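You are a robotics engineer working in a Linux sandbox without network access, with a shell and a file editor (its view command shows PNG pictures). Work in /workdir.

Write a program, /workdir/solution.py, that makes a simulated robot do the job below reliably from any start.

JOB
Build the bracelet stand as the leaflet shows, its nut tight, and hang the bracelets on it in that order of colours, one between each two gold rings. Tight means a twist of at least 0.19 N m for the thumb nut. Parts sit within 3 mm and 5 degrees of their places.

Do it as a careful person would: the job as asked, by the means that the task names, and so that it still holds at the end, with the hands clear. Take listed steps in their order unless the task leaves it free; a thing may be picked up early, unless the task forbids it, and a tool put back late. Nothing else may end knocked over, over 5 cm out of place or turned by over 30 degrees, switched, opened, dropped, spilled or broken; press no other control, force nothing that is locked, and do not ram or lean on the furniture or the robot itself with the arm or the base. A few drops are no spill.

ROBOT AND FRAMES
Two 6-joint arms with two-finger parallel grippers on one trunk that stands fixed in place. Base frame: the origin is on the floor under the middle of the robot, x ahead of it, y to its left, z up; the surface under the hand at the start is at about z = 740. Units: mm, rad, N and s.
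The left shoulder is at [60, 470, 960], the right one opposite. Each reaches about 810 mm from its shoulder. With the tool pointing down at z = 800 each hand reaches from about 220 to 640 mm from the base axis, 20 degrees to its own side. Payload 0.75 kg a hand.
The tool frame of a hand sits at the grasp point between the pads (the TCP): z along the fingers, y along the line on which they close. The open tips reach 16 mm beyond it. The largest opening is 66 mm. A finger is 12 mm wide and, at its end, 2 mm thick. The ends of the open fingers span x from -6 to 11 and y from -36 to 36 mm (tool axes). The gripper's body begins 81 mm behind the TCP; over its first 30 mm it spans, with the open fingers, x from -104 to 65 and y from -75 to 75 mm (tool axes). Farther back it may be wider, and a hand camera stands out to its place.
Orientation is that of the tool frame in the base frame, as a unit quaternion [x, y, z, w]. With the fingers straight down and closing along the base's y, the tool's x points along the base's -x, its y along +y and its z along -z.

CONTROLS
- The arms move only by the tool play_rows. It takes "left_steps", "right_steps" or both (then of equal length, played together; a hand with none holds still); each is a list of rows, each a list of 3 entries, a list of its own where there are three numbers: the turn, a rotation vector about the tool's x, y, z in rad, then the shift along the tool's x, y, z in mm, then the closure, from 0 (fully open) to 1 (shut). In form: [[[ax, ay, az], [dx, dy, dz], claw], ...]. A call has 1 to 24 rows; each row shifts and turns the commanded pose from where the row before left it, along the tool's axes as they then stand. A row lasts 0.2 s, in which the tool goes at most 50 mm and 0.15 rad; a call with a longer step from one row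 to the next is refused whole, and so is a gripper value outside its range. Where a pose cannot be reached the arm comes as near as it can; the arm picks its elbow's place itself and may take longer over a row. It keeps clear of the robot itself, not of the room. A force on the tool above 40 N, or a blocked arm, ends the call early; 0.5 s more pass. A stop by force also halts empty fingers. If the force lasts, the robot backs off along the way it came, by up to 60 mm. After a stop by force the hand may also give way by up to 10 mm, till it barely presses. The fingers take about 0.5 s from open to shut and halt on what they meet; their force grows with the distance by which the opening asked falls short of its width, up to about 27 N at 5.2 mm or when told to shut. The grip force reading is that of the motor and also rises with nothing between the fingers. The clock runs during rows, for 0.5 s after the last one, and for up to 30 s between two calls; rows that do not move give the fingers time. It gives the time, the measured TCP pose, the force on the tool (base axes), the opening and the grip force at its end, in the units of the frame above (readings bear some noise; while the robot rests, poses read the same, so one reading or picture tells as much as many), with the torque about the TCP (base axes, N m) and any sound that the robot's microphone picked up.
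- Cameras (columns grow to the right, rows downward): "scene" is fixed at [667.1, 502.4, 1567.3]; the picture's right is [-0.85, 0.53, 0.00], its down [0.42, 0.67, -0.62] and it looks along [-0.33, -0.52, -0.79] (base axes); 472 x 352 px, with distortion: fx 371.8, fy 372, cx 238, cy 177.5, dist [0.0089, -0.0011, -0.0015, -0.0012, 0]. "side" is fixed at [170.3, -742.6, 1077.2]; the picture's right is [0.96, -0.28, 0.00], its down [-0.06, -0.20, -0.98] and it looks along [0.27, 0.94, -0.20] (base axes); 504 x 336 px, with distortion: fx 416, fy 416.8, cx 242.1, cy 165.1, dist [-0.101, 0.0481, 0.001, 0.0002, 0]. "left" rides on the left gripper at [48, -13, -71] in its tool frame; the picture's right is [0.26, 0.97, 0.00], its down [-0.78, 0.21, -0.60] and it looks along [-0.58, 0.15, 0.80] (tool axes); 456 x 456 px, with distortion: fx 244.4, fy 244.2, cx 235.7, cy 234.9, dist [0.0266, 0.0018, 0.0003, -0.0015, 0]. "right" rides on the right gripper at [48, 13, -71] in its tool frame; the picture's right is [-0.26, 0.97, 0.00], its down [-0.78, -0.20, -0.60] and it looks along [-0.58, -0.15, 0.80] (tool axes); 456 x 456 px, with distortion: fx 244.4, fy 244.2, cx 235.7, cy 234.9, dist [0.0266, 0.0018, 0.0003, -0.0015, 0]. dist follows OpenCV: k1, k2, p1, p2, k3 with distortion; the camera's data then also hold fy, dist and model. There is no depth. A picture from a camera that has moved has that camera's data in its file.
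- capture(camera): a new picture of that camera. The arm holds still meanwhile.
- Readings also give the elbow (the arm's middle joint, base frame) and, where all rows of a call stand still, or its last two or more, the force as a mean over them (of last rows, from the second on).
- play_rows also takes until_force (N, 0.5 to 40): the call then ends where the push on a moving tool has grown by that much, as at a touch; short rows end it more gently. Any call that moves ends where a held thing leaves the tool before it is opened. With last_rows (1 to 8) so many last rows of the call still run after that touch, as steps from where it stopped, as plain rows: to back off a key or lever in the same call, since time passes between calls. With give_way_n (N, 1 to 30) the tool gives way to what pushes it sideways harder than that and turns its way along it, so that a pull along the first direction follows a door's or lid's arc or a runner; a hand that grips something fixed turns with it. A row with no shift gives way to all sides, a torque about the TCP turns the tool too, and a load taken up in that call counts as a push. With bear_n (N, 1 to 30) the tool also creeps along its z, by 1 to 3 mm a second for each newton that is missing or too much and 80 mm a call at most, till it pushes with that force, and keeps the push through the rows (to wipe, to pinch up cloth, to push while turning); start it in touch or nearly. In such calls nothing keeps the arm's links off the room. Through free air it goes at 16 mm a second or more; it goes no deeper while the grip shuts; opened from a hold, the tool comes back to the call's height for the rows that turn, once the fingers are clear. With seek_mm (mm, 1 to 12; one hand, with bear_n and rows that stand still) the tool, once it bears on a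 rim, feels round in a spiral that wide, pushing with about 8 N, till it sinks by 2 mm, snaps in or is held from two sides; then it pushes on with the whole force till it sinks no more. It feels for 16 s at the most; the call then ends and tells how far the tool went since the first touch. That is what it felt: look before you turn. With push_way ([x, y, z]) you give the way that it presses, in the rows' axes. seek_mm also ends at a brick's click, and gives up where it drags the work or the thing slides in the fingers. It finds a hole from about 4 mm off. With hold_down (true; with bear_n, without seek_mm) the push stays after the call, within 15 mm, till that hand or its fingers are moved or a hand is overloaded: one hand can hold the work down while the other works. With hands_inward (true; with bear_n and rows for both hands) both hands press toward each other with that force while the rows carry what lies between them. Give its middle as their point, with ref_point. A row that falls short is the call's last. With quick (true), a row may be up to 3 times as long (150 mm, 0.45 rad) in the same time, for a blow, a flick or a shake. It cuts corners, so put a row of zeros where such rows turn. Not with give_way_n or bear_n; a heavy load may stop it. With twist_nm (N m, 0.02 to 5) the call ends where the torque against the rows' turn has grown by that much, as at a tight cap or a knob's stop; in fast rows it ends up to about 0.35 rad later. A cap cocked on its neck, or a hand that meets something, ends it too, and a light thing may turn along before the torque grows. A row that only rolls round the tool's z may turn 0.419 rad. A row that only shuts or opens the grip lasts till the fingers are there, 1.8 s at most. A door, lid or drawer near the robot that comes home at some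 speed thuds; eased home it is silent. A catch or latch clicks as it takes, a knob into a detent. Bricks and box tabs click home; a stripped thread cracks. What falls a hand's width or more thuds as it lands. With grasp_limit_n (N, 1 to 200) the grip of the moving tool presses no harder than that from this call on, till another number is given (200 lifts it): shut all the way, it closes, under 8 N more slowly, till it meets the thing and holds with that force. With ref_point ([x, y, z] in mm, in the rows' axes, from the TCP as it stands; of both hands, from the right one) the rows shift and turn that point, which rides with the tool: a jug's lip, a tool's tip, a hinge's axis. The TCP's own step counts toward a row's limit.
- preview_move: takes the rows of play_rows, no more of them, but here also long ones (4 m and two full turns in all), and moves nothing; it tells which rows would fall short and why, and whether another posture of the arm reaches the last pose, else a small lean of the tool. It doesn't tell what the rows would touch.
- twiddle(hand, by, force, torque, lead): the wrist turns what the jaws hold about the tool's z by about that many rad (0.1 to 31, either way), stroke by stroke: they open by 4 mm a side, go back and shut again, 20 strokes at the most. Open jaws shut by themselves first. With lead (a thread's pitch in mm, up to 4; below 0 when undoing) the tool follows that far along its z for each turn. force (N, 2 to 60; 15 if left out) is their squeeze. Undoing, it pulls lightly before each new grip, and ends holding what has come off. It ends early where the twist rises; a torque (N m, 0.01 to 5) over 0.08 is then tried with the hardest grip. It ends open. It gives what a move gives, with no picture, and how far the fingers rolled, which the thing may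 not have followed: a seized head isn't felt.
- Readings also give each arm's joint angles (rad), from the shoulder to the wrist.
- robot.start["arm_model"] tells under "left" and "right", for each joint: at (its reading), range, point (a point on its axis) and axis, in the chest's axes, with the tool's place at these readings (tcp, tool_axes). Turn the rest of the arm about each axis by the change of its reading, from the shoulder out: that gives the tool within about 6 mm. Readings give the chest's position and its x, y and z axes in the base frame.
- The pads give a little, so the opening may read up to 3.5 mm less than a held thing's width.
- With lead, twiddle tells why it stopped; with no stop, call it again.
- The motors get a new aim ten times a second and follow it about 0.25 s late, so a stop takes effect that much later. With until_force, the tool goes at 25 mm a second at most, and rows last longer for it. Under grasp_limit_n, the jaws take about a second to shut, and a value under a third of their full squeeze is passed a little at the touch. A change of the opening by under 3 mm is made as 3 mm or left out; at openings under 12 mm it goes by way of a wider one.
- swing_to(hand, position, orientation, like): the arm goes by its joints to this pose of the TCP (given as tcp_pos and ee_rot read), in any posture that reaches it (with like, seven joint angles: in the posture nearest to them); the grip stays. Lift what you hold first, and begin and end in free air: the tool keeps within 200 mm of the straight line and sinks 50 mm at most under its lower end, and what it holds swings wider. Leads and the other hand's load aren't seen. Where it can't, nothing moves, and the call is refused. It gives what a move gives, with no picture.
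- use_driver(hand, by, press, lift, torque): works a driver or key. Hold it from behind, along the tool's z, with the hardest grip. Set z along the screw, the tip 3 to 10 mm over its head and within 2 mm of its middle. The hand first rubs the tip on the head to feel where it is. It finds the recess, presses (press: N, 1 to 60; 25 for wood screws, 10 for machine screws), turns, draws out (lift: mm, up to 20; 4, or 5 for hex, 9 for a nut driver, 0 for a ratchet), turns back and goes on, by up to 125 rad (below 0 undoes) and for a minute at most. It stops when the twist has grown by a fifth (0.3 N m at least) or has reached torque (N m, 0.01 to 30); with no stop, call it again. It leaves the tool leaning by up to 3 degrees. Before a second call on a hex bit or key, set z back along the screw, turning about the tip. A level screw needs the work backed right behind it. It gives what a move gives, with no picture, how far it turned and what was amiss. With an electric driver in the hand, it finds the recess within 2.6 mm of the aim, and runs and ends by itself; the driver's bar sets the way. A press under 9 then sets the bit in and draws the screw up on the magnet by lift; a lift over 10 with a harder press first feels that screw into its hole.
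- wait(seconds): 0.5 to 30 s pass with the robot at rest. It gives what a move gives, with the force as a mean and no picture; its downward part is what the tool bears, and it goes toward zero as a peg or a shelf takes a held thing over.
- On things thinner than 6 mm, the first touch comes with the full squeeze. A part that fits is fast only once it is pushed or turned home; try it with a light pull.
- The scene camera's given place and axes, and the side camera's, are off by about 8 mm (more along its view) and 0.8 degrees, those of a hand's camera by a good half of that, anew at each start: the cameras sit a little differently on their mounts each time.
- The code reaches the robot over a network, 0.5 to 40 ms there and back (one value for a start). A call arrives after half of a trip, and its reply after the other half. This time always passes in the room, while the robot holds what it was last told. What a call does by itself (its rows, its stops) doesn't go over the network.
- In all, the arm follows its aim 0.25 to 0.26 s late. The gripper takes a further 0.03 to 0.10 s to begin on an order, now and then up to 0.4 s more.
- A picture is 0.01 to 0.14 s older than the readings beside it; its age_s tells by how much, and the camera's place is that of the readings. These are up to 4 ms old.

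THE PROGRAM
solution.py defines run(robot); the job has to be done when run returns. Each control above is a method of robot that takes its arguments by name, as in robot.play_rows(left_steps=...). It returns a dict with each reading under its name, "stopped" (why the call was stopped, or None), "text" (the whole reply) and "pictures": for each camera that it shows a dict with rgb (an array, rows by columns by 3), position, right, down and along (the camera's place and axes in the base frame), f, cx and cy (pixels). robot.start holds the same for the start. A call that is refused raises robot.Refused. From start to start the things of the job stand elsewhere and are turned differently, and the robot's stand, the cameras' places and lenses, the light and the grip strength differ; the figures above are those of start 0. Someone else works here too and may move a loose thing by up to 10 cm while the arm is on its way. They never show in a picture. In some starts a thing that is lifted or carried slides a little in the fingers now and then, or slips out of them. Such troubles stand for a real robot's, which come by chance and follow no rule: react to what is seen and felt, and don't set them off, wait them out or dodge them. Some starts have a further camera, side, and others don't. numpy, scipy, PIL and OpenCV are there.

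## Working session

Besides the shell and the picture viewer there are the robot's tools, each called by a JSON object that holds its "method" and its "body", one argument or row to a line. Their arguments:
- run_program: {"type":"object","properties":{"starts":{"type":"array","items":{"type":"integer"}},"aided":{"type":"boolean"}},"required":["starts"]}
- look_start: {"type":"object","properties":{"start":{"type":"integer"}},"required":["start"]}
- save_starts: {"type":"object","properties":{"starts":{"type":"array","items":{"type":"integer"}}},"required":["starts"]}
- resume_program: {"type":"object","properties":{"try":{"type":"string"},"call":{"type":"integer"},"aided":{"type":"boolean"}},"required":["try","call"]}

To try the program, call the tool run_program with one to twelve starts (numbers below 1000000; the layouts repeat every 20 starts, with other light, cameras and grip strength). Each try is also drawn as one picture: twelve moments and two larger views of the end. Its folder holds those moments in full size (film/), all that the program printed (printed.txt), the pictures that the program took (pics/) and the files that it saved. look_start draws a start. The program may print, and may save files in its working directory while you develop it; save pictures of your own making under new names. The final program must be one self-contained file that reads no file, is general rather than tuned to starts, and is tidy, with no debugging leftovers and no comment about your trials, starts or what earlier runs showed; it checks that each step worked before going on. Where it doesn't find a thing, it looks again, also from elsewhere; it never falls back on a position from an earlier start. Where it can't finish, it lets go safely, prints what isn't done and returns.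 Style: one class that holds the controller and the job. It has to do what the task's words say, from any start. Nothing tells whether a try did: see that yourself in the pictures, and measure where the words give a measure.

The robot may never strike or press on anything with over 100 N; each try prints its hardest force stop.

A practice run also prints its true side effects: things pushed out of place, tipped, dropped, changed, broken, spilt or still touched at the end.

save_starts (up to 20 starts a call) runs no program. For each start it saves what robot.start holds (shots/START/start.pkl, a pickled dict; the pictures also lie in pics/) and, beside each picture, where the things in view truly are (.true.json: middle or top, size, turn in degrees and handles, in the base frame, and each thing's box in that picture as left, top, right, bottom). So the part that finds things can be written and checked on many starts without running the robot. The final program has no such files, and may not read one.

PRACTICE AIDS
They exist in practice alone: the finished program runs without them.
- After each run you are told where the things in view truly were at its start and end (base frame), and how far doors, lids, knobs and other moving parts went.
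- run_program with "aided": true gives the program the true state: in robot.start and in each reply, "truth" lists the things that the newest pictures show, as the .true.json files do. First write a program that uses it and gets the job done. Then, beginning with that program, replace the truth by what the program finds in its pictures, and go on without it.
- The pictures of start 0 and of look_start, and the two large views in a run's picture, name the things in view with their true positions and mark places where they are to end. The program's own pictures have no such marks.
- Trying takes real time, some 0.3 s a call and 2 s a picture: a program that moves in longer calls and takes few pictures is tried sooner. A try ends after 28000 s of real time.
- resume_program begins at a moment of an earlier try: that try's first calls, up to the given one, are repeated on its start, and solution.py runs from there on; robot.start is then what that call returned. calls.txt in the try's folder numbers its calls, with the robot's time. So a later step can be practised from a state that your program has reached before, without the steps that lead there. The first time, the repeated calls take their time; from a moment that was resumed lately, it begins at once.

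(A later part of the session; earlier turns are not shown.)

View /workdir/pics/end_sheet_0.png

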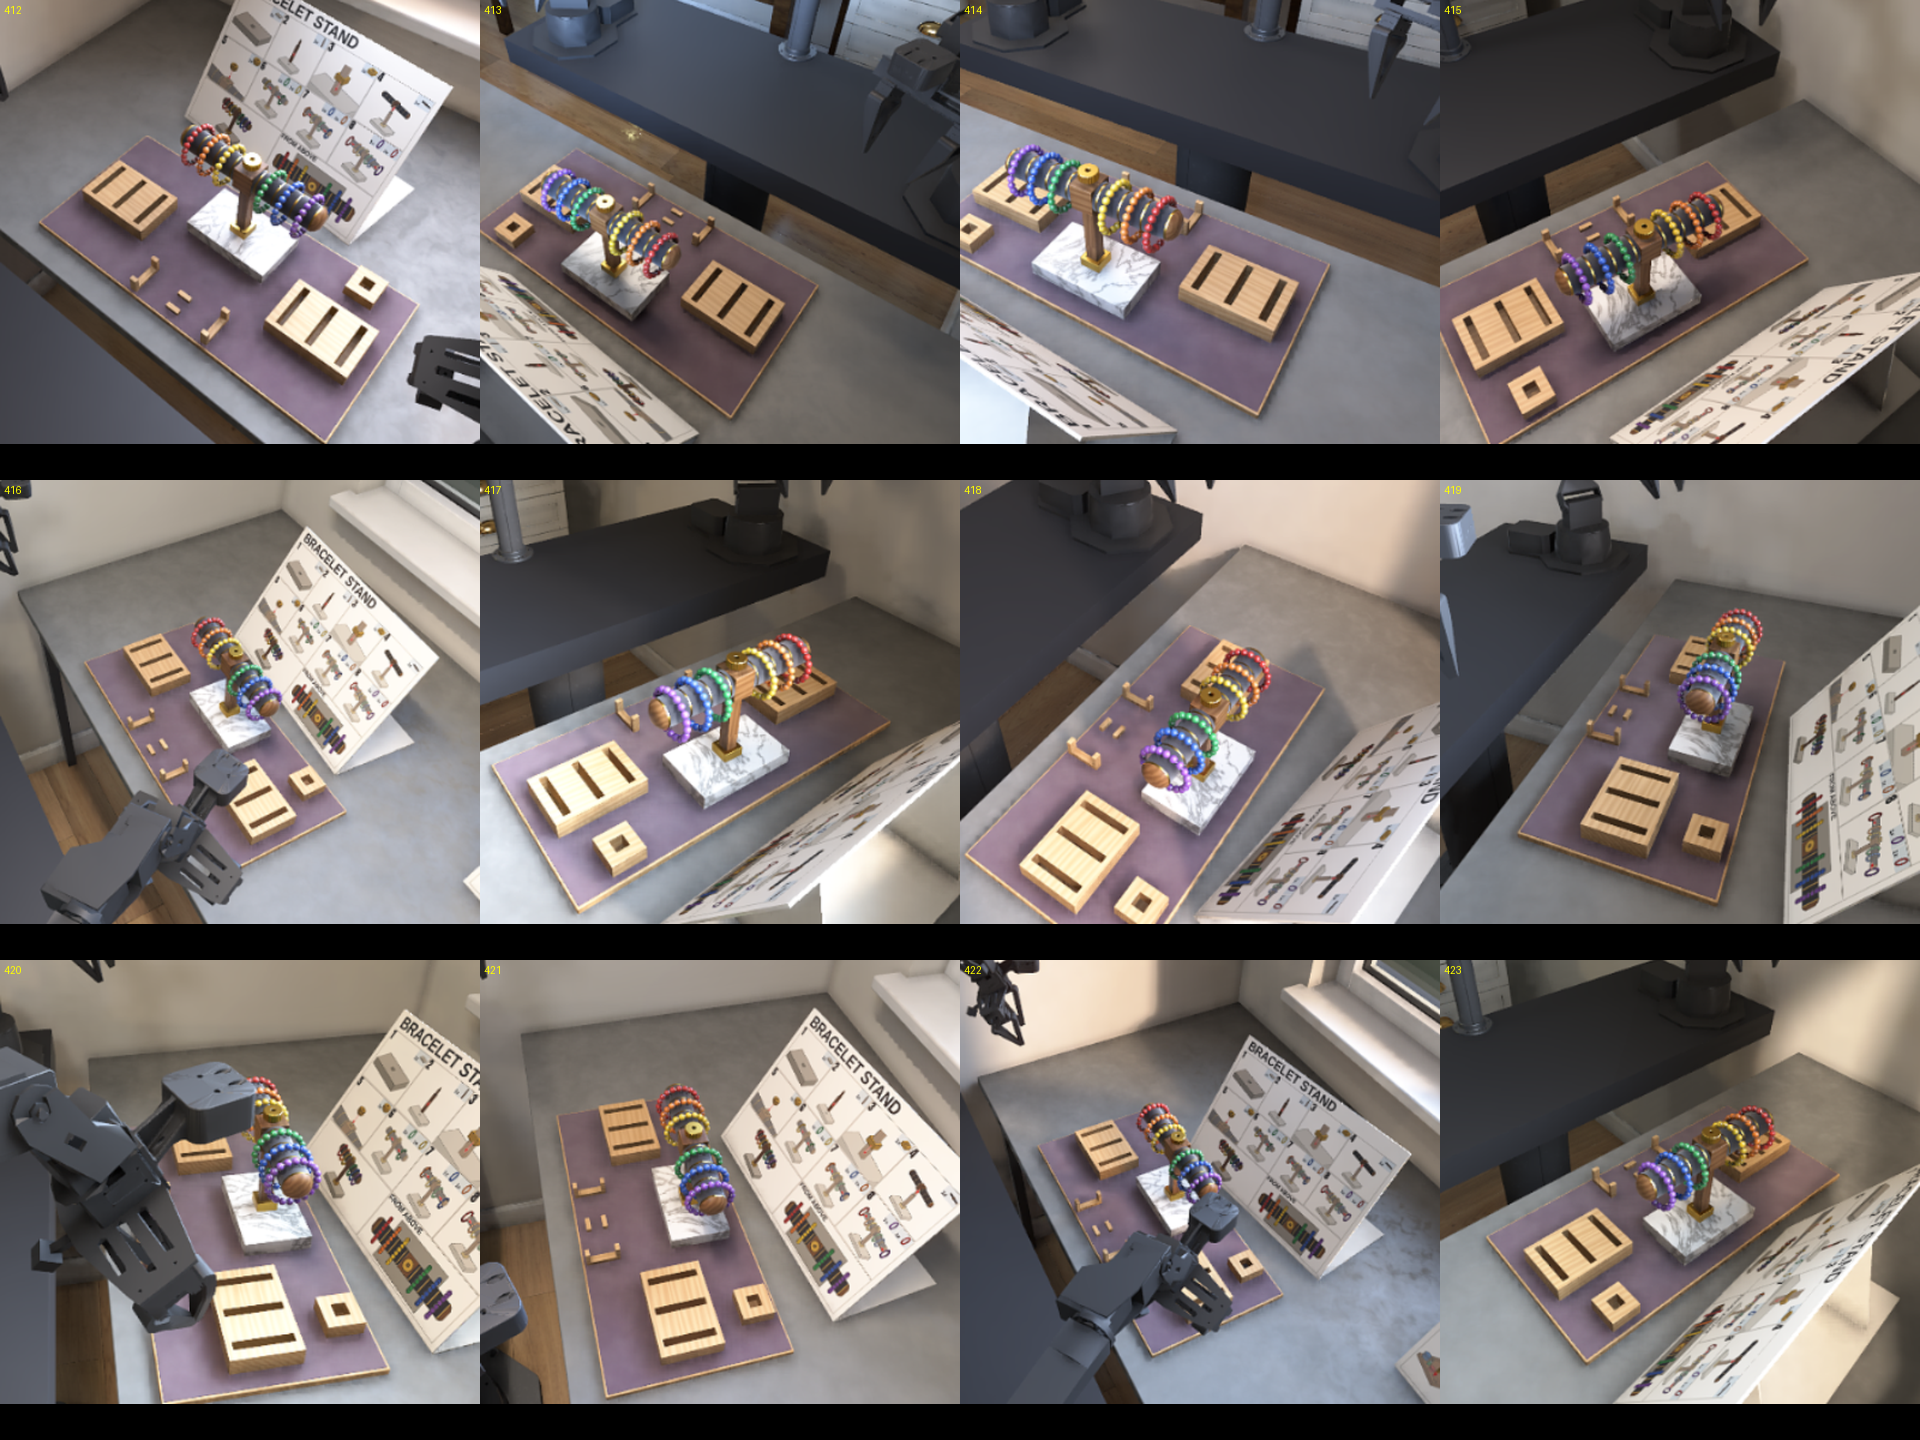

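View /workdir/pics/end_sheet_1.png

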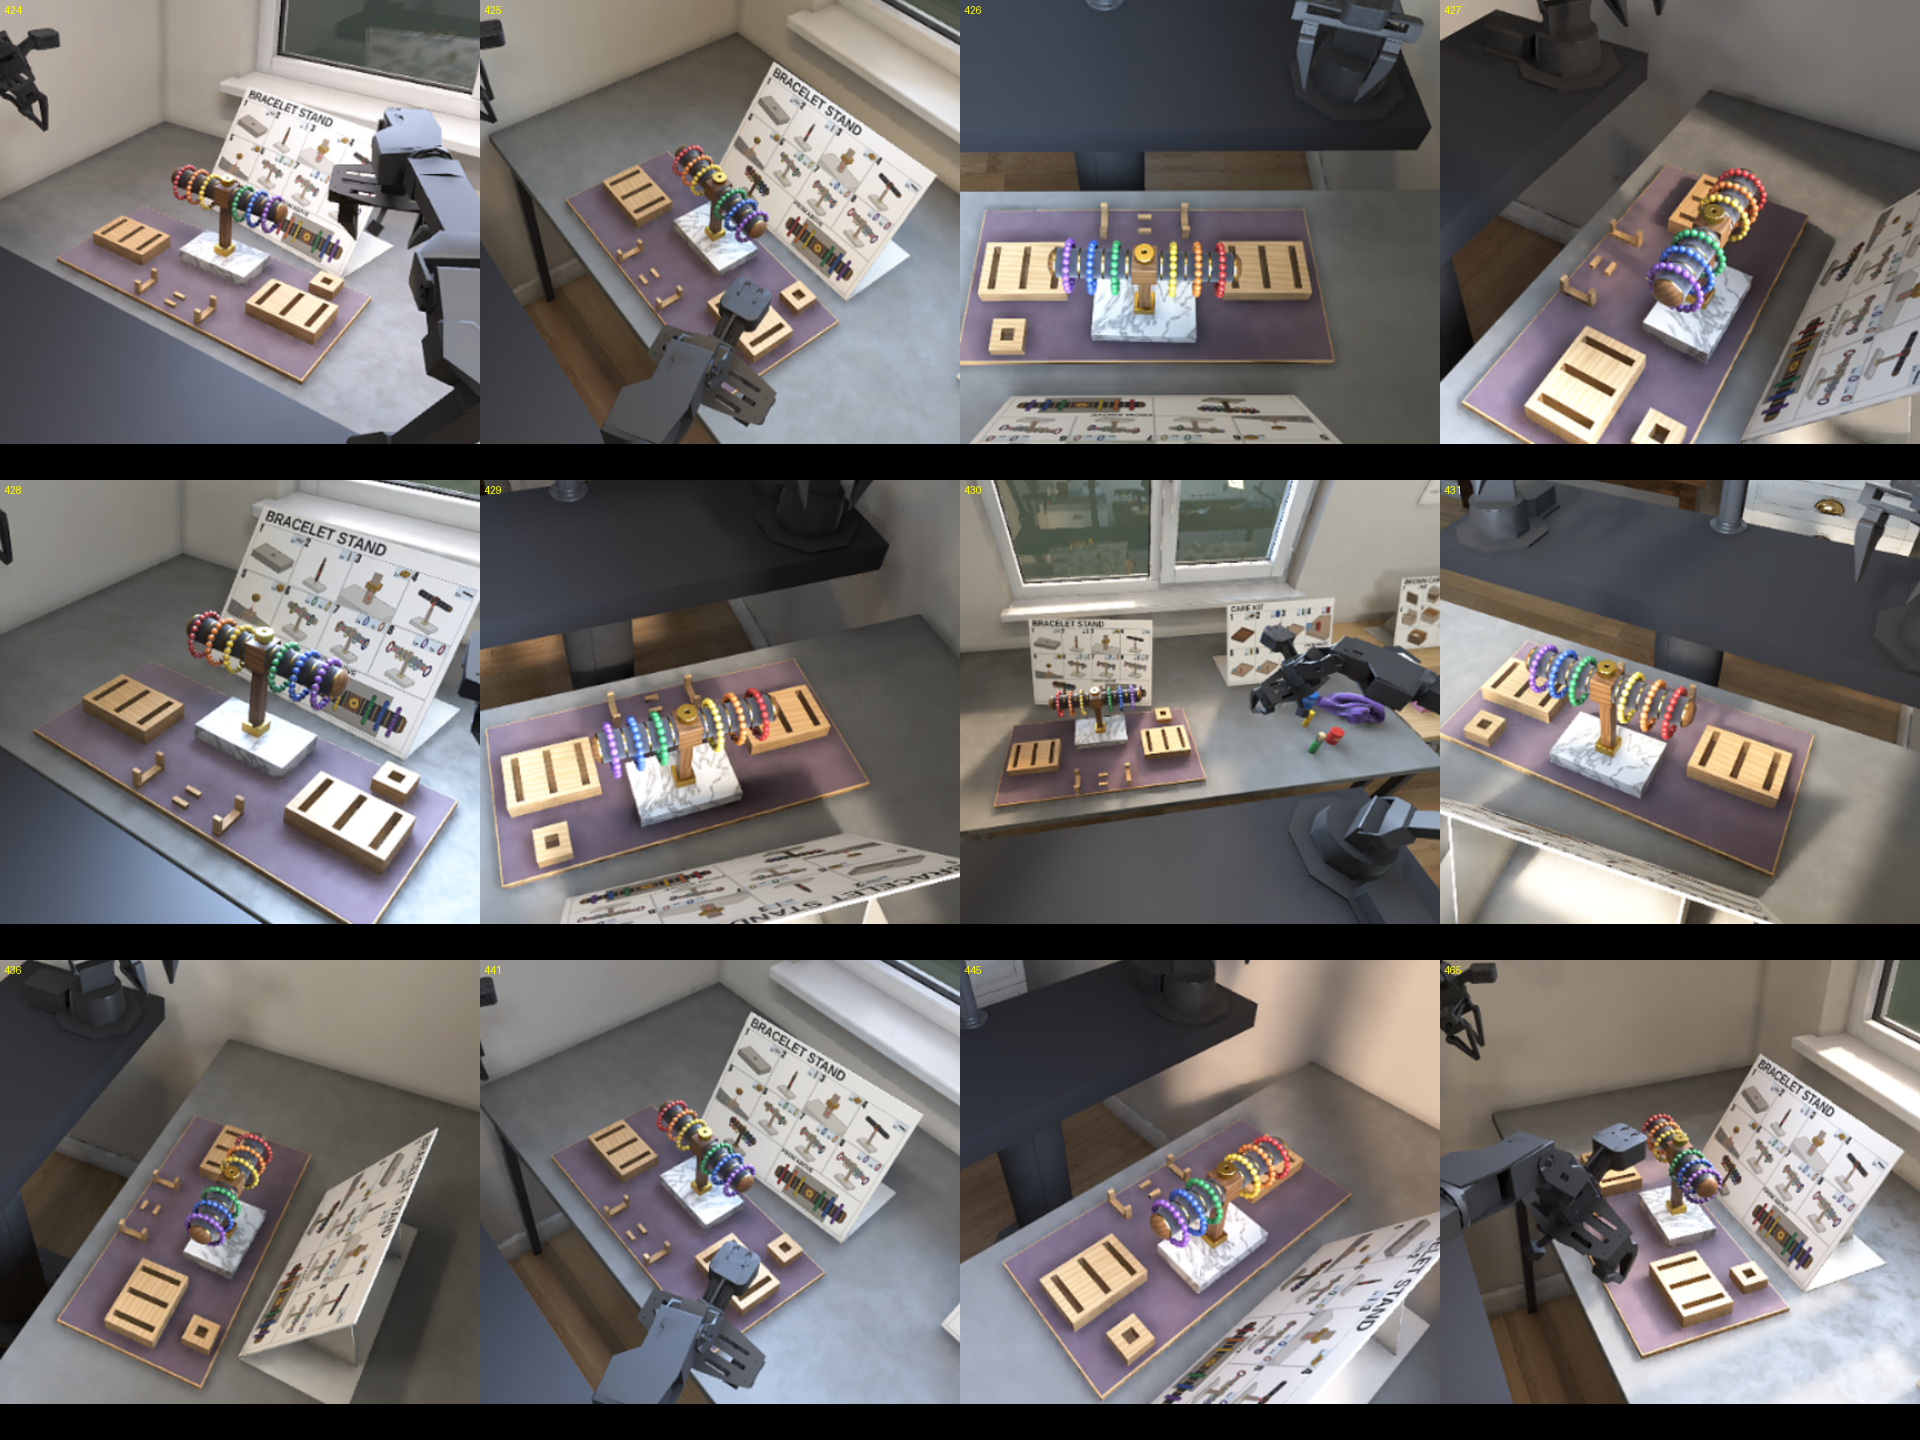

